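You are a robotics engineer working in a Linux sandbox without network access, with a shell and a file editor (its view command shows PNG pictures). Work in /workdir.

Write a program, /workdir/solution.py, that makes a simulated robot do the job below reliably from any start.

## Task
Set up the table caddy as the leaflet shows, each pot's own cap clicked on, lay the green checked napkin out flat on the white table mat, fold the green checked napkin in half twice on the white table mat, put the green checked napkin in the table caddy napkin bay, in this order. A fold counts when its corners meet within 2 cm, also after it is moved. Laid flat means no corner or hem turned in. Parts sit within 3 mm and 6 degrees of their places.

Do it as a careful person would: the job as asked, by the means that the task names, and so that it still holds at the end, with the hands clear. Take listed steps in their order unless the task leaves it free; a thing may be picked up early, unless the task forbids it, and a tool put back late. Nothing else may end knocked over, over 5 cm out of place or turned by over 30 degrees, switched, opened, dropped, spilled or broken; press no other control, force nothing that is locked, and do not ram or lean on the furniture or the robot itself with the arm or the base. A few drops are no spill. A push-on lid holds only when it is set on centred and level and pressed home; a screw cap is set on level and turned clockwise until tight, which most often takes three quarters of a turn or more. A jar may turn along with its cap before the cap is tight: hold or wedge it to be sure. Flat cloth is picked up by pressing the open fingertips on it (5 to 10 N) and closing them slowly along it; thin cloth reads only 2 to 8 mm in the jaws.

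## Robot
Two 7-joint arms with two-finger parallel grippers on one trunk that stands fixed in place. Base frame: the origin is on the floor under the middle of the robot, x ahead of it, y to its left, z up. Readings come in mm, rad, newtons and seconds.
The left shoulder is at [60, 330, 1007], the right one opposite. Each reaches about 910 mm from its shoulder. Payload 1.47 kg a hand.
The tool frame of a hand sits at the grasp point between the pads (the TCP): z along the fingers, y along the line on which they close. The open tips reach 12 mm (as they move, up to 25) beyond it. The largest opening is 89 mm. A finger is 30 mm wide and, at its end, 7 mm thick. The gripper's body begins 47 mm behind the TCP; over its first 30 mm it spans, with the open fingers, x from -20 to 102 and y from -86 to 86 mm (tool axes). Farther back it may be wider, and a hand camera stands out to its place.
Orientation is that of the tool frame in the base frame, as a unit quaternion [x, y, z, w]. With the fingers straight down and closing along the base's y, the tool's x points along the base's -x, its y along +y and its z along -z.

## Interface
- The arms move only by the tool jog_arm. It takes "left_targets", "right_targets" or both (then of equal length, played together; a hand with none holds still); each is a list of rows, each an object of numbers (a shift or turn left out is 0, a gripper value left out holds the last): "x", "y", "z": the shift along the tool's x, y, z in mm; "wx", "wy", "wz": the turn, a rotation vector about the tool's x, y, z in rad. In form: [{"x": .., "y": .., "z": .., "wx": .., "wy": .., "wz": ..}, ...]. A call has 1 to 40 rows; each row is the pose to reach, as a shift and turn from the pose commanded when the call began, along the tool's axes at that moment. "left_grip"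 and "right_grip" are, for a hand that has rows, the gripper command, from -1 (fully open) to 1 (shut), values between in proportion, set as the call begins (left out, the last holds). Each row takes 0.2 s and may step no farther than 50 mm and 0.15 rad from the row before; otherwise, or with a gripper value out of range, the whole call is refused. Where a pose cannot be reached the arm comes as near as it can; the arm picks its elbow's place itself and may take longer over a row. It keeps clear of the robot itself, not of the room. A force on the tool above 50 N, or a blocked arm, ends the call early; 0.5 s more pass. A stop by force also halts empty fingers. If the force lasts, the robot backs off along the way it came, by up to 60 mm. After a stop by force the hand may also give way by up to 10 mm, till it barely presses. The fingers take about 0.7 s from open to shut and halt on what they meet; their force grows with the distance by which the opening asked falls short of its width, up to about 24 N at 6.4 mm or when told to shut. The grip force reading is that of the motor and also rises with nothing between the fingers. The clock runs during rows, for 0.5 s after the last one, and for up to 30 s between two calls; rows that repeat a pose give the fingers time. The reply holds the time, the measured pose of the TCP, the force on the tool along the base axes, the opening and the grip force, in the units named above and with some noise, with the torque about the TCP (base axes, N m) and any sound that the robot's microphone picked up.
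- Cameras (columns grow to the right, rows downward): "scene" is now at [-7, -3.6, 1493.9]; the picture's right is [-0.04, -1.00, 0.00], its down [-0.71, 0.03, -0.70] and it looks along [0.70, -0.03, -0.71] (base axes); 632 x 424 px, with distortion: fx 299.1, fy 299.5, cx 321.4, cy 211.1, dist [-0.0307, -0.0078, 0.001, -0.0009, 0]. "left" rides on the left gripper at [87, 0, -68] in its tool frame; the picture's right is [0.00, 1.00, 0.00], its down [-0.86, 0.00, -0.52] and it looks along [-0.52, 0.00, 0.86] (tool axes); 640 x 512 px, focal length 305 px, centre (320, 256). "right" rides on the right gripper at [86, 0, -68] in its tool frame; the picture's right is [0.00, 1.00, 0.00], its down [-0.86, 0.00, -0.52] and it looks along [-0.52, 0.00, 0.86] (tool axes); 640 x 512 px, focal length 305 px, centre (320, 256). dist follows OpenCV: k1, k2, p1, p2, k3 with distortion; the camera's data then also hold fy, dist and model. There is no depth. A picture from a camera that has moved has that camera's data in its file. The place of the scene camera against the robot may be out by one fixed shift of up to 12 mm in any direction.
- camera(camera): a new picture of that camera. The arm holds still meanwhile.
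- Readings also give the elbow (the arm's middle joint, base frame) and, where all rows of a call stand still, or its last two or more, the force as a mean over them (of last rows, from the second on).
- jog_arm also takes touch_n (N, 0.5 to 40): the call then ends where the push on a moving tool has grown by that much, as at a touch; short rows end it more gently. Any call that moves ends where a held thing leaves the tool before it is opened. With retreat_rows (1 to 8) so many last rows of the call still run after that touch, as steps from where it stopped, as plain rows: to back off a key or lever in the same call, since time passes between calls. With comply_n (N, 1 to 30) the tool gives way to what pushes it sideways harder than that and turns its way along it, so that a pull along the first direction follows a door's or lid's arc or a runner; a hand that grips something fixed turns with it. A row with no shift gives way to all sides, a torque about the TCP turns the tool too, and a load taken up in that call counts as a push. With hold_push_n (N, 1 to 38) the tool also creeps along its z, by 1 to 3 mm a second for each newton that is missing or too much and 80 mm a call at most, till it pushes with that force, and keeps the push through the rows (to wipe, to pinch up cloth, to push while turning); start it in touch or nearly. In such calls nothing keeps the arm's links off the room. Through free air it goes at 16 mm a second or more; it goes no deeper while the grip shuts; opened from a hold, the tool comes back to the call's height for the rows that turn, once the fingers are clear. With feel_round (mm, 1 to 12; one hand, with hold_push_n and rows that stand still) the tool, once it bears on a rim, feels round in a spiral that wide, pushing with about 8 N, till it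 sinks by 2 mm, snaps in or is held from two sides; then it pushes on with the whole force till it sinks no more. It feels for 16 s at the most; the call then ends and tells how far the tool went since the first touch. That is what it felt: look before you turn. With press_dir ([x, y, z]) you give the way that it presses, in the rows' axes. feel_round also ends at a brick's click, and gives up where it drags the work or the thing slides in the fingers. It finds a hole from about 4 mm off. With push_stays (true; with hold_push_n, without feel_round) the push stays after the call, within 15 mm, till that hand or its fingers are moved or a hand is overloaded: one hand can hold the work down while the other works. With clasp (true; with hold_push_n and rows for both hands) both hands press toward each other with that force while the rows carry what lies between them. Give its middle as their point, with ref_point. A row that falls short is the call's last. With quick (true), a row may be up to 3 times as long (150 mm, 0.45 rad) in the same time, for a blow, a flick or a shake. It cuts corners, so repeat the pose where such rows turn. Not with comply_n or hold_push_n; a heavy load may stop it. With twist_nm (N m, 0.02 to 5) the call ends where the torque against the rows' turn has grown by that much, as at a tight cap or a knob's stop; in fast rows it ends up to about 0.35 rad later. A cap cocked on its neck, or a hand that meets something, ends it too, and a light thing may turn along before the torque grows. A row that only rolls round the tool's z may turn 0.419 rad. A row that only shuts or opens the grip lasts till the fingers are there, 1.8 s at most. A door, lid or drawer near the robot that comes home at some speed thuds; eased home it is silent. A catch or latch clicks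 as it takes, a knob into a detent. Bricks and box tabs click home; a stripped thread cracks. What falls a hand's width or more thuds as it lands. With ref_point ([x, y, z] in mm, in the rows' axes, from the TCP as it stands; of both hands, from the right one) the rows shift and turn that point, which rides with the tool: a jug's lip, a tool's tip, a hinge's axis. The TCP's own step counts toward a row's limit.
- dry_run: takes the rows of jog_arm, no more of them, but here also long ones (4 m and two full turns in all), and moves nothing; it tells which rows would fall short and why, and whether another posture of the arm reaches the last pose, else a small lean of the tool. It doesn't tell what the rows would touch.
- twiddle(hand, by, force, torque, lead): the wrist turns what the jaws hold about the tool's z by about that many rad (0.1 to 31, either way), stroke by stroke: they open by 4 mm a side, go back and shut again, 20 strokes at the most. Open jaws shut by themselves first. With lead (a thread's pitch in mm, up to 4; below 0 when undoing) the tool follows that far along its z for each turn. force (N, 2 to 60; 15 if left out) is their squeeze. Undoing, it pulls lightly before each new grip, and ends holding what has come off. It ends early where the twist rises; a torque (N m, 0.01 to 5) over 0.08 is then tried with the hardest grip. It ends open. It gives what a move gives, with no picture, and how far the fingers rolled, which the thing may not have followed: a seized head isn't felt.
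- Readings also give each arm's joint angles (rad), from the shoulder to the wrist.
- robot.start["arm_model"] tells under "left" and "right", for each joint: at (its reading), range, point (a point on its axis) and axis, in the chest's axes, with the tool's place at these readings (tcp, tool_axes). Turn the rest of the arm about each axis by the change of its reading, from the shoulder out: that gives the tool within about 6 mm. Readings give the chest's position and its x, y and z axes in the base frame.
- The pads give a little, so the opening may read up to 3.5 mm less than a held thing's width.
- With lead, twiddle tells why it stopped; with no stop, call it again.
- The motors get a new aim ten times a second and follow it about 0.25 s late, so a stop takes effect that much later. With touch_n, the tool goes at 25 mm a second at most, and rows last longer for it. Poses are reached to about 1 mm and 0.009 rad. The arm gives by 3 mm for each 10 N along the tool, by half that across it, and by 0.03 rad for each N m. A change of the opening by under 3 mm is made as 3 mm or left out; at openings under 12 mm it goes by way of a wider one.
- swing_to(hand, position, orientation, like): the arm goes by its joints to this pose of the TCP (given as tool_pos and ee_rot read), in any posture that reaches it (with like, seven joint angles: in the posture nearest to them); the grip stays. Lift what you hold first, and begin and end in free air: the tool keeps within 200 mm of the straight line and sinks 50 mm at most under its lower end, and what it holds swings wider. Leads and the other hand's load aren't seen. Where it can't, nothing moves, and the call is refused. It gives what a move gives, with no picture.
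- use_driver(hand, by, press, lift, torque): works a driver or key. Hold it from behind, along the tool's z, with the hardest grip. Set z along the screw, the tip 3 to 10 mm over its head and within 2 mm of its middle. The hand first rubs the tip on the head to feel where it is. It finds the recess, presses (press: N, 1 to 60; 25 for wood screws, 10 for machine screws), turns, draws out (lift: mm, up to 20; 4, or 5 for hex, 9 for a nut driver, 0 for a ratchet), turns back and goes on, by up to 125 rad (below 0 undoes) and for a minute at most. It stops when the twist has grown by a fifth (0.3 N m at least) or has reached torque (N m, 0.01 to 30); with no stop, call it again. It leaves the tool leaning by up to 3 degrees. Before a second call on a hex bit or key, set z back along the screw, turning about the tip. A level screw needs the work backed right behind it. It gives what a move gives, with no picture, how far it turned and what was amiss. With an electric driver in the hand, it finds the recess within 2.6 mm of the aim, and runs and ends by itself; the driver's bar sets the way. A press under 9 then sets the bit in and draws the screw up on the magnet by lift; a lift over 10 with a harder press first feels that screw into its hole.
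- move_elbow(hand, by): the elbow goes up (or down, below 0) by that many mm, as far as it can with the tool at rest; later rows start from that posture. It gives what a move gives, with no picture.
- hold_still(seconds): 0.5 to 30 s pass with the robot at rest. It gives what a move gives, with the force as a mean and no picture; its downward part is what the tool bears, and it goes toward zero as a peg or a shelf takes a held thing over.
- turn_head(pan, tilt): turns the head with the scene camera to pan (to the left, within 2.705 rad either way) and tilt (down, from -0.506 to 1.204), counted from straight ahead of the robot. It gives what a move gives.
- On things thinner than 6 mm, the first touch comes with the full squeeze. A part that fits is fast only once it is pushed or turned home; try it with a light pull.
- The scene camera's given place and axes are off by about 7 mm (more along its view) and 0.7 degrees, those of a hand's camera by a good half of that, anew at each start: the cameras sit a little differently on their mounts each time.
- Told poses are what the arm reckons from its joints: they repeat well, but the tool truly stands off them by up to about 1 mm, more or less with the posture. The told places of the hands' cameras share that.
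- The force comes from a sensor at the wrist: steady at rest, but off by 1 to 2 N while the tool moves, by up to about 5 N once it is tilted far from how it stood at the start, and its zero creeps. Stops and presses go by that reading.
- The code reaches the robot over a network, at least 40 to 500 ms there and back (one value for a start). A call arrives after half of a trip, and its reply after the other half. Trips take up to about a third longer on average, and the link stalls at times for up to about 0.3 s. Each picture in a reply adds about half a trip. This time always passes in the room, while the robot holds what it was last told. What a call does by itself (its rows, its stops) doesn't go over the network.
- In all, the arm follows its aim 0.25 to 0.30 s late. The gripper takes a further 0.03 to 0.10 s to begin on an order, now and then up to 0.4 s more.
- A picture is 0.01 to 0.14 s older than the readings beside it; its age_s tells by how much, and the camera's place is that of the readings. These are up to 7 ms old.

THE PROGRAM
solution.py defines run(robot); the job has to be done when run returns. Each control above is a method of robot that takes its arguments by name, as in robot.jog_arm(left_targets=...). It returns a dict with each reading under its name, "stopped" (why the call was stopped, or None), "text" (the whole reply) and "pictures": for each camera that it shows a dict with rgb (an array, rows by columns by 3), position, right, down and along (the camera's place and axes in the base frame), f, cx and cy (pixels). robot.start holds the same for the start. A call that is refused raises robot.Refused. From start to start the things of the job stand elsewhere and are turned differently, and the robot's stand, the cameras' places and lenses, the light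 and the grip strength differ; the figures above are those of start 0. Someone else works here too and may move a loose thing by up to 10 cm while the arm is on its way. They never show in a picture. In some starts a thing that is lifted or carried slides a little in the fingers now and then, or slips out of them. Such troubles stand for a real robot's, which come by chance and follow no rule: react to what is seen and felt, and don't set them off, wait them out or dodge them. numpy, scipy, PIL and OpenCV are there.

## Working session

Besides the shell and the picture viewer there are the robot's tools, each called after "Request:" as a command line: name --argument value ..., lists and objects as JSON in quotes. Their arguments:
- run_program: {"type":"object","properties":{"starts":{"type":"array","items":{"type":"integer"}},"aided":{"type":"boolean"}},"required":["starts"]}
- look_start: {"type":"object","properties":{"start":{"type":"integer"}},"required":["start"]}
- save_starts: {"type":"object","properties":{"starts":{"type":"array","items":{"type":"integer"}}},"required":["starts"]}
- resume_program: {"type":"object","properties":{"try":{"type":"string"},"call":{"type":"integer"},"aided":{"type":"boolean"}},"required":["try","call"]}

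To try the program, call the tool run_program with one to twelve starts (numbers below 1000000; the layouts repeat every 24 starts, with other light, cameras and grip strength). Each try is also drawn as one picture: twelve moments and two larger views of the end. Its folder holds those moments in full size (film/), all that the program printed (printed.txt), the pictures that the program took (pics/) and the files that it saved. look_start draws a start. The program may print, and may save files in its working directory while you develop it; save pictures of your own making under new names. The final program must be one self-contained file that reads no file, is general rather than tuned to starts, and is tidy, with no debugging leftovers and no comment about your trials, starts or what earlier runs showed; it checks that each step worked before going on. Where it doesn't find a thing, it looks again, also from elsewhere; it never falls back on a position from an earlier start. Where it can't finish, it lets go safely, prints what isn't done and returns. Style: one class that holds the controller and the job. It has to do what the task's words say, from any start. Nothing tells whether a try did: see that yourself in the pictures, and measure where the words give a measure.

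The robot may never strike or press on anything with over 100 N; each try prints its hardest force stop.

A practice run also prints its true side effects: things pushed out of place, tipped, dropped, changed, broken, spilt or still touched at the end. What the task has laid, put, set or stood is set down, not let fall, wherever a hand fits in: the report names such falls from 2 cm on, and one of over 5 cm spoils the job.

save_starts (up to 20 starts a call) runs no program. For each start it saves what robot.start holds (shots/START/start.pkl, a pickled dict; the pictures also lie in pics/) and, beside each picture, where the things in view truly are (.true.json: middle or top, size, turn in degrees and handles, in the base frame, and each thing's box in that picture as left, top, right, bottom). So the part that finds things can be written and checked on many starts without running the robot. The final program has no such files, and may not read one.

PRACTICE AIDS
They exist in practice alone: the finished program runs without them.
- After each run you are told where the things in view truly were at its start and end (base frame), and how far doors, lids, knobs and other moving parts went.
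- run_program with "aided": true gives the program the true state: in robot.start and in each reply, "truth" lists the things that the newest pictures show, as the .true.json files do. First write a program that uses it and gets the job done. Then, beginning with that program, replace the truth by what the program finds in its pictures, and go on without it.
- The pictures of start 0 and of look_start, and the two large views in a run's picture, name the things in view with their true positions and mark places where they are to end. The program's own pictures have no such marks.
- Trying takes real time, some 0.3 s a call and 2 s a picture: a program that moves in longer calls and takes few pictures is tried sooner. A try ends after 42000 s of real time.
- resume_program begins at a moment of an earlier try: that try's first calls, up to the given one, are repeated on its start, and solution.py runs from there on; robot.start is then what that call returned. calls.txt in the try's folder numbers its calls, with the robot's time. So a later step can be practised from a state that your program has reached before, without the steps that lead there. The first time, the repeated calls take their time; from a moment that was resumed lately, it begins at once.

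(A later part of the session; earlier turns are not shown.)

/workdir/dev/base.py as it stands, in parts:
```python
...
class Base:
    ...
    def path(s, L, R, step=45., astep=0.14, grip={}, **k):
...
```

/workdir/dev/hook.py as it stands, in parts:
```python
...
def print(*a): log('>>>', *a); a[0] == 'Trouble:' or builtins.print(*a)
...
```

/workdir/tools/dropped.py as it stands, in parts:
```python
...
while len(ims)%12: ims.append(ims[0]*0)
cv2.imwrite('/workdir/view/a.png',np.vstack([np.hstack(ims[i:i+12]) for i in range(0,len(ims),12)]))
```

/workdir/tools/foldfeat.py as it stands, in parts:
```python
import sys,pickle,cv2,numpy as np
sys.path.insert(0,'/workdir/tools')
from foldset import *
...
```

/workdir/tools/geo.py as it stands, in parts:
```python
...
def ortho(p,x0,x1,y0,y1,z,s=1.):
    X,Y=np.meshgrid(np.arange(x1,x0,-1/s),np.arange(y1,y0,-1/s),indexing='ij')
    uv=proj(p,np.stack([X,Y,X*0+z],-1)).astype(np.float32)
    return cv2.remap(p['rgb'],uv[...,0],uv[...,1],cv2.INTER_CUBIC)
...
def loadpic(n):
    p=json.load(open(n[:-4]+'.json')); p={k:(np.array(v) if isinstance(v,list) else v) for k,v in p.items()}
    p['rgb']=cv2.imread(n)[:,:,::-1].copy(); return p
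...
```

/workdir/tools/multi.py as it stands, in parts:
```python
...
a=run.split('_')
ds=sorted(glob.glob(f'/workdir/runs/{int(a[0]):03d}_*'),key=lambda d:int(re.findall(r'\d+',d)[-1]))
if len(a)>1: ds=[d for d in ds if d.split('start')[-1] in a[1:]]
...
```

Request:
run_program --starts '[129,130,131,132,133,134,135,136,137,138,139,140]' --aided false

```text
start 129: the program ran to its end; ended at 415 s after 203 calls; force stops 0; side effects: none; picture: runs/039_start129/film.png
truly, at the start (base frame, mm): wooden table caddy middle [723.0, -243.0, 756.0], turned -93.0 degrees; salt cellar middle [581.0, -423.0, 778.0], turned 180.0 degrees; pepper pot middle [651.0, -423.0, 778.0], turned 180.0 degrees; toothpick pot middle [721.0, -423.0, 778.0], turned 180.0 degrees; white pot cap middle [650.0, -493.0, 755.0], turned 180.0 degrees; red pot cap middle [720.0, -493.0, 755.0], turned 180.0 degrees; green pot cap middle [580.0, -493.0, 755.0], turned 180.0 degrees; green checked napkin middle [688.0, 350.0, 759.0], its own corners [[692.0, 364.0, 741.0], [604.0, 409.0, 741.0], [657.0, 300.0, 741.0], [834.0, 322.0, 741.0]], 25% lying open; white table mat top [735.0, 79.0, 740.0], turned -90.0 degrees; table caddy napkin bay top [756.0, -245.0, 746.0], turned -93.0 degrees
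truly, at the end (base frame, mm): wooden table caddy middle [724.0, -243.0, 756.0], turned -93.0 degrees; salt cellar middle [628.0, -172.0, 776.0], turned -93.0 degrees; pepper pot middle [624.0, -237.0, 776.0], turned -88.0 degrees; toothpick pot middle [621.0, -303.0, 776.0], turned -92.0 degrees; white pot cap middle [628.0, -172.0, 804.0], turned -93.0 degrees; red pot cap middle [624.0, -237.0, 804.0], turned -93.0 degrees; green pot cap middle [621.0, -303.0, 804.0], turned -95.0 degrees; green checked napkin middle [754.0, -245.0, 748.0], its own corners [[676.0, -171.0, 747.0], [680.0, -158.0, 747.0], [684.0, -160.0, 748.0], [684.0, -163.0, 749.0]], 27% lying open; white table mat top [735.0, 79.0, 740.0], turned -90.0 degrees; table caddy napkin bay top [757.0, -244.0, 746.0], turned -93.0 degrees; little grey board middle [651.0, -458.0, 744.0], turned -90.0 degrees
Done.

start 130: the program ran to its end; ended at 428 s after 203 calls; force stops 0; side effects: none; picture: runs/039_start130/film.png
truly, at the start (base frame, mm): wooden table caddy middle [707.0, -222.0, 756.0], turned -91.0 degrees; salt cellar middle [612.0, -418.0, 778.0], turned 177.0 degrees; pepper pot middle [682.0, -421.0, 778.0], turned 177.0 degrees; toothpick pot middle [752.0, -425.0, 778.0], turned 177.0 degrees; white pot cap middle [679.0, -491.0, 755.0], turned 177.0 degrees; red pot cap middle [749.0, -495.0, 755.0], turned 177.0 degrees; green pot cap middle [609.0, -488.0, 755.0], turned 177.0 degrees; green checked napkin middle [688.0, 350.0, 759.0], its own corners [[692.0, 364.0, 741.0], [604.0, 409.0, 741.0], [657.0, 300.0, 741.0], [834.0, 322.0, 741.0]], 25% lying open; white table mat top [735.0, 79.0, 740.0], turned -90.0 degrees; table caddy napkin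 bay top [740.0, -222.0, 746.0], turned -91.0 degrees
truly, at the end (base frame, mm): wooden table caddy middle [708.0, -221.0, 756.0], turned -91.0 degrees; salt cellar middle [609.0, -154.0, 776.0], turned -91.0 degrees; pepper pot middle [608.0, -219.0, 776.0], turned -90.0 degrees; toothpick pot middle [607.0, -285.0, 776.0], turned -90.0 degrees; white pot cap middle [609.0, -154.0, 804.0], turned -91.0 degrees; red pot cap middle [608.0, -219.0, 804.0], turned -91.0 degrees; green pot cap middle [607.0, -285.0, 804.0], turned -92.0 degrees; green checked napkin middle [743.0, -224.0, 749.0], its own corners [[657.0, -154.0, 747.0], [671.0, -139.0, 747.0], [671.0, -139.0, 748.0], [672.0, -141.0, 749.0]], 27% lying open; white table mat top [735.0, 79.0, 740.0], turned -90.0 degrees; table caddy napkin bay top [741.0, -222.0, 746.0], turned -91.0 degrees; little grey board middle [682.0, -456.0, 744.0], turned -93.0 degrees; table caddy leaflet middle [1034.0, -133.0, 873.0], turned -93.0 degrees
Done.

start 131: the program ran to its end; ended at 524 s after 227 calls; force stops 0; side effects: none; picture: runs/039_start131/film.png
truly, at the start (base frame, mm): wooden table caddy middle [711.0, -233.0, 756.0], turned -84.0 degrees; salt cellar middle [590.0, -408.0, 778.0], turned 171.0 degrees; pepper pot middle [659.0, -419.0, 778.0], turned 171.0 degrees; toothpick pot middle [728.0, -429.0, 778.0], turned 171.0 degrees; white pot cap middle [649.0, -488.0, 755.0], turned 171.0 degrees; red pot cap middle [718.0, -498.0, 755.0], turned 171.0 degrees; green pot cap middle [579.0, -478.0, 755.0], turned 171.0 degrees; green checked napkin middle [688.0, 350.0, 759.0], its own corners [[692.0, 364.0, 741.0], [604.0, 409.0, 741.0], [657.0, 300.0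, 741.0], [834.0, 322.0, 741.0]], 25% lying open; white table mat top [735.0, 79.0, 740.0], turned -90.0 degrees; table caddy napkin bay top [744.0, -229.0, 746.0], turned -84.0 degrees
truly, at the end (base frame, mm): wooden table caddy middle [712.0, -233.0, 756.0], turned -84.0 degrees; salt cellar middle [605.0, -178.0, 776.0], turned -85.0 degrees; pepper pot middle [612.0, -244.0, 776.0], turned -80.0 degrees; toothpick pot middle [619.0, -309.0, 776.0], turned -60.0 degrees; white pot cap middle [605.0, -178.0, 804.0], turned -86.0 degrees; red pot cap middle [612.0, -244.0, 804.0], turned -84.0 degrees; green pot cap middle [619.0, -309.0, 804.0], turned -86.0 degrees; green checked napkin middle [743.0, -229.0, 748.0], its own corners [[654.0, -163.0, 747.0], [654.0, -158.0, 747.0], [657.0, -157.0, 748.0], [657.0, -158.0, 749.0]], 27% lying open; white table mat top [735.0, 79.0, 740.0], turned -90.0 degrees; table caddy napkin bay top [744.0, -229.0, 746.0], turned -84.0 degrees; little grey board middle [655.0, -455.0, 744.0], turned -99.0 degrees
Trouble: a move was stopped: stopped in row 5 (right hand): the held thing left the tool; the commanded pose is now the measured one
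Done.

start 132: the program ran to its end; ended at 496 s after 254 calls; force stops 0; side effects: none; picture: runs/039_start132/film.png
truly, at the start (base frame, mm): wooden table caddy middle [705.0, -260.0, 756.0], turned -93.0 degrees; salt cellar middle [605.0, -418.0, 778.0], turned 180.0 degrees; pepper pot middle [675.0, -418.0, 778.0], turned 180.0 degrees; toothpick pot middle [745.0, -418.0, 778.0], turned 180.0 degrees; white pot cap middle [675.0, -488.0, 755.0], turned 180.0 degrees; red pot cap middle [745.0, -488.0, 755.0], turned 180.0 degrees; green pot cap middle [605.0, -488.0, 755.0], turned 180.0 degrees; green checked napkin middle [688.0, 350.0, 759.0], its own corners [[692.0, 364.0, 741.0], [604.0, 409.0, 741.0], [657.0, 300.0, 741.0], [834.0, 322.0, 741.0]], 25% lying open; white table mat top [735.0, 79.0, 740.0], turned -90.0 degrees; table caddy napkin bay top [738.0, -261.0, 746.0], turned -93.0 degrees
truly, at the end (base frame, mm): wooden table caddy middle [706.0, -259.0, 756.0], turned -92.0 degrees; salt cellar middle [609.0, -189.0, 776.0], turned -93.0 degrees; pepper pot middle [606.0, -255.0, 776.0], turned -93.0 degrees; toothpick pot middle [603.0, -321.0, 776.0], turned -92.0 degrees; white pot cap middle [609.0, -189.0, 804.0], turned -92.0 degrees; red pot cap middle [606.0, -255.0, 804.0], turned -92.0 degrees; green pot cap middle [603.0, -321.0, 804.0], turned -93.0 degrees; green checked napkin middle [738.0, -262.0, 749.0], its own corners [[663.0, -184.0, 747.0], [662.0, -188.0, 747.0], [661.0, -184.0, 756.0], [658.0, -183.0, 748.0]], 26% lying open; white table mat top [735.0, 79.0, 740.0], turned -90.0 degrees; table caddy napkin bay top [739.0, -261.0, 746.0], turned -92.0 degrees; little grey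 board middle [676.0, -454.0, 744.0], turned -90.0 degrees
Trouble: the napkin does not lie as it should
Done.

start 133: the program ran to its end; ended at 500 s after 221 calls; force stops 0; side effects: none; picture: runs/039_start133/film.png
truly, at the start (base frame, mm): wooden table caddy middle [696.0, -250.0, 756.0], turned -89.0 degrees; salt cellar middle [596.0, -407.0, 778.0], turned 175.0 degrees; pepper pot middle [666.0, -413.0, 778.0], turned 175.0 degrees; toothpick pot middle [735.0, -420.0, 778.0], turned 175.0 degrees; white pot cap middle [659.0, -483.0, 755.0], turned 175.0 degrees; red pot cap middle [729.0, -490.0, 755.0], turned 175.0 degrees; green pot cap middle [589.0, -477.0, 755.0], turned 175.0 degrees; green checked napkin middle [688.0, 350.0, 759.0], its own corners [[692.0, 364.0, 741.0], [604.0, 409.0, 741.0], [657.0, 300.0, 741.0], [834.0, 322.0, 741.0]], 25% lying open; white table mat top [735.0, 79.0, 740.0], turned -90.0 degrees; table caddy napkin bay top [729.0, -249.0, 746.0], turned -89.0 degrees
truly, at the end (base frame, mm): wooden table caddy middle [696.0, -250.0, 756.0], turned -89.0 degrees; salt cellar middle [595.0, -186.0, 776.0], turned -90.0 degrees; pepper pot middle [597.0, -252.0, 776.0], turned -89.0 degrees; toothpick pot middle [598.0, -318.0, 776.0], turned -88.0 degrees; white pot cap middle [595.0, -186.0, 804.0], turned -88.0 degrees; red pot cap middle [597.0, -252.0, 804.0], turned -89.0 degrees; green pot cap middle [598.0, -318.0, 804.0], turned -90.0 degrees; green checked napkin middle [729.0, -251.0, 748.0], its own corners [[642.0, -180.0, 747.0], [644.0, -175.0, 748.0], [650.0, -173.0, 749.0], [653.0, -175.0, 750.0]], 27% lying open; white table mat top [735.0, 79.0, 740.0], turned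 -90.0 degrees; table caddy napkin bay top [729.0, -249.0, 746.0], turned -89.0 degrees; little grey board middle [663.0, -449.0, 744.0], turned -95.0 degrees
Trouble: the part is not in the fingers
Done.

start 134: the program ran to its end; ended at 463 s after 202 calls; force stops 0; side effects: none; picture: runs/039_start134/film.png
truly, at the start (base frame, mm): wooden table caddy middle [698.0, -219.0, 756.0], turned -84.0 degrees; salt cellar middle [610.0, -417.0, 778.0], turned -180.0 degrees; pepper pot middle [680.0, -417.0, 778.0], turned -180.0 degrees; toothpick pot middle [750.0, -416.0, 778.0], turned -180.0 degrees; white pot cap middle [681.0, -487.0, 755.0], turned -180.0 degrees; red pot cap middle [751.0, -486.0, 755.0], turned -180.0 degrees; green pot cap middle [611.0, -487.0, 755.0], turned -180.0 degrees; green checked napkin middle [688.0, 350.0, 759.0], its own corners [[692.0, 364.0, 741.0], [604.0, 409.0, 741.0], [657.0, 300.0, 741.0], [834.0, 322.0, 741.0]], 25% lying open; white table mat top [735.0, 79.0, 740.0], turned -90.0 degrees; table caddy napkin bay top [731.0, -216.0, 746.0], turned -84.0 degrees
truly, at the end (base frame, mm): wooden table caddy middle [699.0, -219.0, 756.0], turned -84.0 degrees; salt cellar middle [593.0, -163.0, 776.0], turned -87.0 degrees; pepper pot middle [599.0, -229.0, 776.0], turned -86.0 degrees; toothpick pot middle [606.0, -295.0, 776.0], turned -84.0 degrees; white pot cap middle [593.0, -163.0, 804.0], turned -84.0 degrees; red pot cap middle [599.0, -229.0, 804.0], turned -84.0 degrees; green pot cap middle [606.0, -295.0, 804.0], turned -85.0 degrees; green checked napkin middle [730.0, -219.0, 748.0], its own corners [[641.0, -156.0, 747.0], [647.0, -149.0, 748.0], [644.0, -148.0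, 755.0], [648.0, -151.0, 755.0]], 26% lying open; white table mat top [735.0, 79.0, 740.0], turned -90.0 degrees; table caddy napkin bay top [732.0, -216.0, 746.0], turned -84.0 degrees; little grey board middle [682.0, -450.0, 744.0], turned -90.0 degrees; table caddy leaflet middle [1045.0, -135.0, 873.0], turned -80.0 degrees
Done.

start 135: the program ran to its end; ended at 422 s after 204 calls; force stops 0; side effects: none; picture: runs/039_start135/film.png
truly, at the start (base frame, mm): wooden table caddy middle [704.0, -222.0, 756.0], turned -96.0 degrees; salt cellar middle [587.0, -405.0, 778.0], turned 167.0 degrees; pepper pot middle [655.0, -421.0, 778.0], turned 167.0 degrees; toothpick pot middle [723.0, -437.0, 778.0], turned 167.0 degrees; white pot cap middle [639.0, -489.0, 755.0], turned 167.0 degrees; red pot cap middle [707.0, -505.0, 755.0], turned 167.0 degrees; green pot cap middle [571.0, -473.0, 755.0], turned 167.0 degrees; green checked napkin middle [688.0, 350.0, 759.0], its own corners [[692.0, 364.0, 741.0], [604.0, 409.0, 741.0], [657.0, 300.0, 741.0], [834.0, 322.0, 741.0]], 25% lying open; white table mat top [735.0, 79.0, 740.0], turned -90.0 degrees; table caddy napkin bay top [737.0, -226.0, 746.0], turned -96.0 degrees
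truly, at the end (base frame, mm): wooden table caddy middle [706.0, -224.0, 756.0], turned -98.0 degrees; salt cellar middle [616.0, -146.0, 776.0], turned -97.0 degrees; pepper pot middle [607.0, -211.0, 776.0], turned -97.0 degrees; toothpick pot middle [598.0, -276.0, 776.0], turned -97.0 degrees; white pot cap middle [616.0, -146.0, 804.0], turned -98.0 degrees; red pot cap middle [607.0, -211.0, 804.0], turned -97.0 degrees; green pot cap middle [598.0, -276.0, 804.0], turned -98.0 degrees; green checked napkin middle [732.0, -233.0, 749.0], its own corners [[661.0, -148.0, 747.0], [661.0, -147.0, 750.0], [651.0, -161.0, 748.0], [654.0, -158.0, 749.0]], 26% lying open; white table mat top [735.0, 79.0, 740.0], turned -90.0 degrees; table caddy napkin bay top [739.0, -229.0, 746.0], turned -98.0 degrees; little grey board middle [647.0, -456.0, 744.0], turned -104.0 degrees
Done.

start 136: the program ran to its end; ended at 413 s after 210 calls; force stops 0; side effects: none; picture: runs/039_start136/film.png
truly, at the start (base frame, mm): wooden table caddy middle [732.0, -216.0, 756.0], turned -102.0 degrees; salt cellar middle [637.0, -404.0, 778.0], turned 163.0 degrees; pepper pot middle [704.0, -425.0, 778.0], turned 163.0 degrees; toothpick pot middle [771.0, -446.0, 778.0], turned 163.0 degrees; white pot cap middle [683.0, -492.0, 755.0], turned 163.0 degrees; red pot cap middle [750.0, -513.0, 755.0], turned 163.0 degrees; green pot cap middle [616.0, -471.0, 755.0], turned 163.0 degrees; green checked napkin middle [688.0, 350.0, 759.0], its own corners [[692.0, 364.0, 741.0], [604.0, 409.0, 741.0], [657.0, 300.0, 741.0], [834.0, 322.0, 741.0]], 25% lying open; white table mat top [735.0, 79.0, 740.0], turned -90.0 degrees; table caddy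 napkin bay top [764.0, -223.0, 746.0], turned -102.0 degrees
truly, at the end (base frame, mm): wooden table caddy middle [732.0, -216.0, 756.0], turned -102.0 degrees; salt cellar middle [648.0, -131.0, 776.0], turned -102.0 degrees; pepper pot middle [635.0, -196.0, 776.0], turned -102.0 degrees; toothpick pot middle [621.0, -260.0, 776.0], turned -101.0 degrees; white pot cap middle [648.0, -131.0, 804.0], turned -102.0 degrees; red pot cap middle [635.0, -196.0, 804.0], turned -103.0 degrees; green pot cap middle [621.0, -260.0, 804.0], turned -103.0 degrees; green checked napkin middle [764.0, -224.0, 748.0], its own corners [[698.0, -135.0, 747.0], [703.0, -131.0, 752.0], [706.0, -128.0, 753.0], [707.0, -129.0, 753.0]], 27% lying open; white table mat top [735.0, 79.0, 740.0], turned -90.0 degrees; table caddy napkin bay top [764.0, -223.0, 746.0], turned -102.0 degrees; little grey board middle [695.0, -459.0, 744.0], turned -107.0 degrees
Done.

start 137: the program ran to its end; ended at 434 s after 216 calls; force stops 0; side effects: none; picture: runs/039_start137/film.png
truly, at the start (base frame, mm): wooden table caddy middle [688.0, -218.0, 756.0], turned -104.0 degrees; salt cellar middle [608.0, -417.0, 778.0], turned 177.0 degrees; pepper pot middle [677.0, -420.0, 778.0], turned 177.0 degrees; toothpick pot middle [747.0, -423.0, 778.0], turned 177.0 degrees; white pot cap middle [674.0, -490.0, 755.0], turned 177.0 degrees; red pot cap middle [744.0, -493.0, 755.0], turned 177.0 degrees; green pot cap middle [604.0, -487.0, 755.0], turned 177.0 degrees; green checked napkin middle [688.0, 350.0, 759.0], its own corners [[692.0, 364.0, 741.0], [604.0, 409.0, 741.0], [657.0, 300.0, 741.0], [834.0, 322.0, 741.0]], 25% lying open; white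 table mat top [735.0, 79.0, 740.0], turned -90.0 degrees; table caddy napkin bay top [720.0, -226.0, 746.0], turned -104.0 degrees
truly, at the end (base frame, mm): wooden table caddy middle [689.0, -218.0, 756.0], turned -104.0 degrees; salt cellar middle [608.0, -129.0, 776.0], turned -105.0 degrees; pepper pot middle [592.0, -193.0, 776.0], turned -103.0 degrees; toothpick pot middle [576.0, -257.0, 776.0], turned -105.0 degrees; white pot cap middle [608.0, -129.0, 804.0], turned -104.0 degrees; red pot cap middle [592.0, -193.0, 804.0], turned -102.0 degrees; green pot cap middle [576.0, -257.0, 804.0], turned -106.0 degrees; green checked napkin middle [719.0, -228.0, 748.0], its own corners [[658.0, -136.0, 747.0], [667.0, -130.0, 752.0], [669.0, -130.0, 752.0], [670.0, -132.0, 753.0]], 27% lying open; white table mat top [735.0, 79.0, 740.0], turned -90.0 degrees; table caddy napkin bay top [721.0, -226.0, 746.0], turned -104.0 degrees; little grey board middle [677.0, -455.0, 744.0], turned -93.0 degrees; table caddy leaflet middle [1043.0, -135.0, 873.0], turned -71.0 degrees
Done.

start 138: the program ran to its end; ended at 466 s after 203 calls; force stops 0; side effects: none; picture: runs/039_start138/film.png
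truly, at the start (base frame, mm): wooden table caddy middle [731.0, -244.0, 756.0], turned -91.0 degrees; salt cellar middle [619.0, -434.0, 778.0], turned -171.0 degrees; pepper pot middle [688.0, -423.0, 778.0], turned -171.0 degrees; toothpick pot middle [757.0, -413.0, 778.0], turned -171.0 degrees; white pot cap middle [699.0, -493.0, 755.0], turned -171.0 degrees; red pot cap middle [768.0, -482.0, 755.0], turned -171.0 degrees; green pot cap middle [629.0, -503.0, 755.0], turned -171.0 degrees; green checked napkin middle [688.0, 350.0, 759.0], its own corners [[692.0, 364.0, 741.0], [604.0, 409.0, 741.0], [657.0, 300.0, 741.0], [834.0, 322.0, 741.0]], 25% lying open; white table mat top [735.0, 79.0, 740.0], turned -90.0 degrees; table caddy napkin bay top [764.0, -244.0, 746.0], turned -91.0 degrees
truly, at the end (base frame, mm): wooden table caddy middle [731.0, -244.0, 756.0], turned -91.0 degrees; salt cellar middle [632.0, -177.0, 776.0], turned -87.0 degrees; pepper pot middle [631.0, -242.0, 776.0], turned -90.0 degrees; toothpick pot middle [630.0, -308.0, 776.0], turned -90.0 degrees; white pot cap middle [632.0, -177.0, 804.0], turned -90.0 degrees; red pot cap middle [631.0, -242.0, 804.0], turned -92.0 degrees; green pot cap middle [630.0, -308.0, 804.0], turned -92.0 degrees; green checked napkin middle [767.0, -244.0, 748.0], its own corners [[684.0, -172.0, 747.0], [686.0, -166.0, 748.0], [691.0, -163.0, 749.0], [694.0, -165.0, 750.0]], 27% lying open; white table mat top [735.0, 79.0, 740.0], turned -90.0 degrees; table caddy napkin bay top [764.0, -244.0, 746.0], turned -91.0 degrees; little grey board middle [694.0, -458.0, 744.0], turned -81.0 degrees
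Done.

start 139: the program ran to its end; ended at 473 s after 205 calls; force stops 0; side effects: none; picture: runs/039_start139/film.png
truly, at the start (base frame, mm): wooden table caddy middle [696.0, -233.0, 756.0], turned -105.0 degrees; salt cellar middle [605.0, -418.0, 778.0], turned 180.0 degrees; pepper pot middle [675.0, -418.0, 778.0], turned 180.0 degrees; toothpick pot middle [745.0, -418.0, 778.0], turned 180.0 degrees; white pot cap middle [675.0, -488.0, 755.0], turned -180.0 degrees; red pot cap middle [745.0, -488.0, 755.0], turned -180.0 degrees; green pot cap middle [605.0, -488.0, 755.0], turned -180.0 degrees; green checked napkin middle [688.0, 351.0, 759.0], its own corners [[692.0, 364.0, 741.0], [603.0, 409.0, 741.0], [656.0, 300.0, 741.0], [834.0, 322.0, 741.0]], 25% lying open; white table mat top [735.0, 79.0, 740.0], turned -90.0 degrees; table caddy napkin bay top [727.0, -242.0, 746.0], turned -105.0 degrees
truly, at the end (base frame, mm): wooden table caddy middle [696.0, -235.0, 756.0], turned -107.0 degrees; salt cellar middle [620.0, -143.0, 776.0], turned -114.0 degrees; pepper pot middle [601.0, -206.0, 776.0], turned -107.0 degrees; toothpick pot middle [581.0, -269.0, 776.0], turned -106.0 degrees; white pot cap middle [620.0, -143.0, 804.0], turned -107.0 degrees; red pot cap middle [601.0, -206.0, 804.0], turned -107.0 degrees; green pot cap middle [581.0, -269.0, 804.0], turned -111.0 degrees; green checked napkin middle [727.0, -239.0, 749.0], its own corners [[658.0, -151.0, 747.0], [675.0, -142.0, 754.0], [680.0, -140.0, 753.0], [678.0, -143.0, 753.0]], 27% lying open; white table mat top [735.0, 79.0, 740.0], turned -90.0 degrees; table caddy napkin bay top [727.0, -245.0, 746.0], turned -107.0 degrees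; little grey board middle [675.0, -454.0, 744.0], turned -90.0 degrees; table caddy leaflet middle [1048.0, -133.0, 873.0], turned -84.0 degrees
Done.

start 140: the program ran to its end; ended at 413 s after 210 calls; force stops 0; side effects: none; picture: runs/039_start140/film.png
truly, at the start (base frame, mm): wooden table caddy middle [739.0, -227.0, 756.0], turned -99.0 degrees; salt cellar middle [605.0, -418.0, 778.0], turned 180.0 degrees; pepper pot middle [675.0, -418.0, 778.0], turned 180.0 degrees; toothpick pot middle [745.0, -418.0, 778.0], turned 180.0 degrees; white pot cap middle [675.0, -488.0, 755.0], turned 180.0 degrees; red pot cap middle [745.0, -488.0, 755.0], turned 180.0 degrees; green pot cap middle [605.0, -488.0, 755.0], turned 180.0 degrees; green checked napkin middle [688.0, 350.0, 759.0], its own corners [[692.0, 364.0, 741.0], [604.0, 409.0, 741.0], [657.0, 300.0, 741.0], [834.0, 322.0, 741.0]], 25% lying open; white table mat top [735.0, 79.0, 740.0], turned -90.0 degrees; table caddy napkin bay top [771.0, -232.0, 746.0], turned -99.0 degrees
truly, at the end (base frame, mm): wooden table caddy middle [739.0, -227.0, 756.0], turned -99.0 degrees; salt cellar middle [651.0, -146.0, 776.0], turned -100.0 degrees; pepper pot middle [640.0, -211.0, 776.0], turned -98.0 degrees; toothpick pot middle [630.0, -277.0, 776.0], turned -99.0 degrees; white pot cap middle [651.0, -146.0, 804.0], turned -99.0 degrees; red pot cap middle [640.0, -211.0, 804.0], turned -99.0 degrees; green pot cap middle [630.0, -277.0, 804.0], turned -100.0 degrees; green checked napkin middle [770.0, -228.0, 748.0], its own corners [[704.0, -143.0, 747.0], [705.0, -138.0, 747.0], [708.0, -135.0, 750.0], [709.0, -138.0, 751.0]], 27% lying open; white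 table mat top [735.0, 79.0, 740.0], turned -90.0 degrees; table caddy napkin bay top [772.0, -232.0, 746.0], turned -99.0 degrees; little grey board middle [676.0, -455.0, 744.0], turned -90.0 degrees
Done.
```

```bash
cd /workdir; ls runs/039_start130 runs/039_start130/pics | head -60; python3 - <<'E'
import numpy as np
C={129:[[676,-171,747],[680,-158,747],[684,-160,748],[684,-163,749]],
130:[[657,-154,747],[671,-139,747],[671,-139,748],[672,-141,749]],
131:[[654,-163,747],[654,-158,747],[657,-157,748],[657,-158,749]],
132:[[663,-184,747],[662,-188,747],[661,-184,756],[658,-183,748]],
133:[[642,-180,747],[644,-175,748],[650,-173,749],[653,-175,750]],
134:[[641,-156,747],[647,-149,748],[644,-148,755],[648,-151,755]],
135:[[661,-148,747],[661,-147,750],[651,-161,748],[654,-158,749]],
136:[[698,-135,747],[703,-131,752],[706,-128,753],[707,-129,753]],
137:[[658,-136,747],[667,-130,752],[669,-130,752],[670,-132,753]],
138:[[684,-172,747],[686,-166,748],[691,-163,749],[694,-165,750]],
139:[[658,-151,747],[675,-142,754],[680,-140,753],[678,-143,753]],
140:[[704,-143,747],[705,-138,747],[708,-135,750],[709,-138,751]]}
for s,K in C.items():
    K=np.array(K,float); D=np.linalg.norm(K[:,None]-K[None],axis=2)
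    print(s,'max pair %.1f'%D.max(),'from their middle %.1f'%np.linalg.norm(K-K.mean(0),axis=1).max(),'01 %.0f 23 %.0f 03 %.0f 12 %.0f'%(D[0,1],D[2,3],D[0,3],D[1,2]))
E
```

```text
runs/039_start130:
calls.txt
film
film.png
pics
printed.txt
solution.py

runs/039_start130/pics:
000_left.json
000_left.png
000_right.json
000_right.png
000_scene.json
000_scene.png
005_right.json
005_right.png
007_right.json
007_right.png
010_right.json
010_right.png
013_right.json
013_right.png
019_right.json
019_right.png
026_right.json
026_right.png
028_right.json
028_right.png
035_right.json
035_right.png
042_right.json
042_right.png
044_right.json
044_right.png
051_right.json
051_right.png
057_right.json
057_right.png
060_right.json
060_right.png
068_right.json
068_right.png
074_right.json
074_right.png
081_right.json
081_right.png
089_right.json
089_right.png
094_right.json
094_right.png
101_right.json
101_right.png
108_right.json
108_right.png
113_right.json
113_right.png
121_right.json
121_right.png
123_right.json
129 max pair 13.6 from their middle 9.5 01 14 23 3 03 11 12 5
130 max pair 20.5 from their middle 15.2 01 21 23 2 03 20 12 1
131 max pair 6.8 from their middle 4.3 01 5 23 1 03 6 12 3
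132 max pair 9.9 from their middle 6.5 01 4 23 9 03 5 12 10
133 max pair 12.4 from their middle 6.9 01 5 23 4 03 12 12 6
134 max pair 11.7 from their middle 7.7 01 9 23 5 03 12 12 8
135 max pair 17.3 from their middle 9.5 01 3 23 4 03 12 12 17
136 max pair 12.4 from their middle 8.1 01 8 23 1 03 12 12 4
137 max pair 14.0 from their middle 9.8 01 12 23 2 03 14 12 2
138 max pair 12.6 from their middle 7.4 01 6 23 4 03 13 12 6
139 max pair 25.3 from their middle 17.0 01 20 23 4 03 22 12 5
140 max pair 9.4 from their middle 5.4 01 5 23 3 03 8 12 5
```

```bash
cd /workdir; cat runs/039_start130/pics/123_right.json; echo; head -12 runs/039_start130/calls.txt | cut -c1-200; grep -c . runs/039_start130/calls.txt; ls runs/039_start130/pics | grep png | tail -14 | tr '\n' ' '; ls runs/039_start132/pics | grep png | tail -18 | tr '\n' ' '; cat tools/geo.py
```

```text
{"position": [700.4, 131.3, 1129.5], "right": [0.7047, -0.7095, 0.0034], "down": [-0.7095, -0.7047, 0.0053], "along": [-0.0013, -0.0061, -1.0], "f": 305.3, "cx": 320.0, "cy": 256.0, "age_s": 0.029}
1 3.7 s swing_to
2 5.7 s swing_to
3 6.6 s jog_arm
4 6.8 s camera
5 9.6 s jog_arm
6 9.8 s camera
7 12.9 s jog_arm
8 13.1 s camera
9 22.8 s jog_arm
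10 23.0 s camera
11 24.2 s jog_arm
12 26.7 s jog_arm
203
113_right.png 121_right.png 123_right.png 135_right.png 148_right.png 167_right.png 177_right.png 192_right.png 202_right.png 212_right.png 224_right.png 231_right.png 239_right.png 244_right.png 112_right.png 119_right.png 121_right.png 133_right.png 147_right.png 165_right.png 175_right.png 179_right.png 189_right.png 222_right.png 232_right.png 246_right.png 256_right.png 266_right.png 277_right.png 285_right.png 292_right.png 297_right.png import numpy as np, cv2, pickle, json
from scipy.spatial.transform import Rotation as Rot
def ray(p,uv):
    uv=np.asarray(uv,float).reshape(-1,2)
    K=np.array([[p['f'],0,p['cx']],[0,p.get('fy',p['f']),p['cy']],[0,0,1]])
    n=cv2.undistortPoints(uv[:,None],K,np.array(p.get('dist',np.zeros(5)),float))[:,0]
    return n[:,:1]*np.array(p['right'])+n[:,1:]*np.array(p['down'])+np.array(p['along'])
def onz(p,uv,z):
    d=ray(p,uv); o=np.array(p['position']); return o+d*((z-o[2])/d[:,2:])
def proj(p,P):
    P=np.asarray(P,float); sh=P.shape[:-1]
    q=(P.reshape(-1,3)-p['position'])@np.array([p['right'],p['down'],p['along']]).T
    x,y=q[:,0]/q[:,2],q[:,1]/q[:,2]
    k1,k2,p1,p2,k3=p.get('dist',np.zeros(5)); r=x*x+y*y; k=1+r*(k1+r*(k2+r*k3))
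    u=x*k+2*p1*x*y+p2*(r+2*x*x); v=y*k+p1*(r+2*y*y)+2*p2*x*y
    return np.stack([p['f']*u+p['cx'],p.get('fy',p['f'])*v+p['cy']],-1).reshape(*sh,2)
def ortho(p,x0,x1,y0,y1,z,s=1.):
    X,Y=np.meshgrid(np.arange(x1,x0,-1/s),np.arange(y1,y0,-1/s),indexing='ij')
    uv=proj(p,np.stack([X,Y,X*0+z],-1)).astype(np.float32)
    return cv2.remap(p['rgb'],uv[...,0],uv[...,1],cv2.INTER_CUBIC)
def load(n): return pickle.load(open(n,'rb'))
def loadpic(n):
    p=json.load(open(n[:-4]+'.json')); p={k:(np.array(v) if isinstance(v,list) else v) for k,v in p.items()}
    p['rgb']=cv2.imread(n)[:,:,::-1].copy(); return p
MODEL=load('/workdir/shots/0/start.pkl')['arm_model']
def fk(h,q,model=MODEL):
    m=model[h]; R=np.eye(3); t=np.zeros(3); pts=[]; ax=[]
    for i in range(7):
        a=np.array(m['axis'][i]); a=a/np.linalg.norm(a); p=np.array(m['point'][i])
        pts.append(R@p+t); ax.append(R@a)
        Ri=Rot.from_rotvec(a*(q[i]-m['at'][i])).as_matrix()
        t=R@(p-Ri@p)+t; R=R@Ri
    o=np.array([0,0,1007.])
    return R@m['tcp']+t+o, R@np.array(m['tool_axes']).T, np.array(pts)+o, np.array(ax)
```

```bash
cd /workdir; cat > tools/clean.py <<'E'
"""clean.py RUN[_start...] cols scale idx:x0,x1,y0,y1 ...  plan views from the pictures of a run without the dev hook"""
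import sys,glob,re,cv2,numpy as np
sys.path.insert(0,'/workdir/tools'); from geo import *
a=sys.argv[1].split('_'); cols=int(sys.argv[2]); sc=float(sys.argv[3]); ims=[]
ds=sorted(glob.glob(f'/workdir/runs/{int(a[0]):03d}_*'),key=lambda d:int(re.findall(r'\d+',d)[-1]))
if len(a)>1: ds=[d for d in ds if d.split('start')[-1] in a[1:]]
for key in sys.argv[4:]:
    i,box=key.split(':'); box=tuple(map(int,box.split(',')))
    for d in ds:
        f=sorted(glob.glob(d+'/pics/*_right.png'))[int(i)]
        c=ortho(loadpic(f),*box,744,sc)[:,:,::-1].copy()
        cv2.putText(c,d.split('start')[-1]+' '+f.split('/')[-1][:3],(4,16),0,0.55,(255,0,0),1); ims.append(c)
while len(ims)%cols: ims.append(ims[0]*0)
cv2.imwrite('/workdir/view/a.png',np.vstack([np.hstack(ims[i:i+cols]) for i in range(0,len(ims),cols)]))
E
python3 tools/clean.py 39 6 0.75 -8:520,930,-120,290; cp view/a.png view/b.png; python3 tools/clean.py 39 6 1.3 -4:620,850,-70,170; cp view/a.png view/c.png;  python3 tools/clean.py 39 6 1.1 -1:610,890,-380,-100
```

```text
(no output)
```

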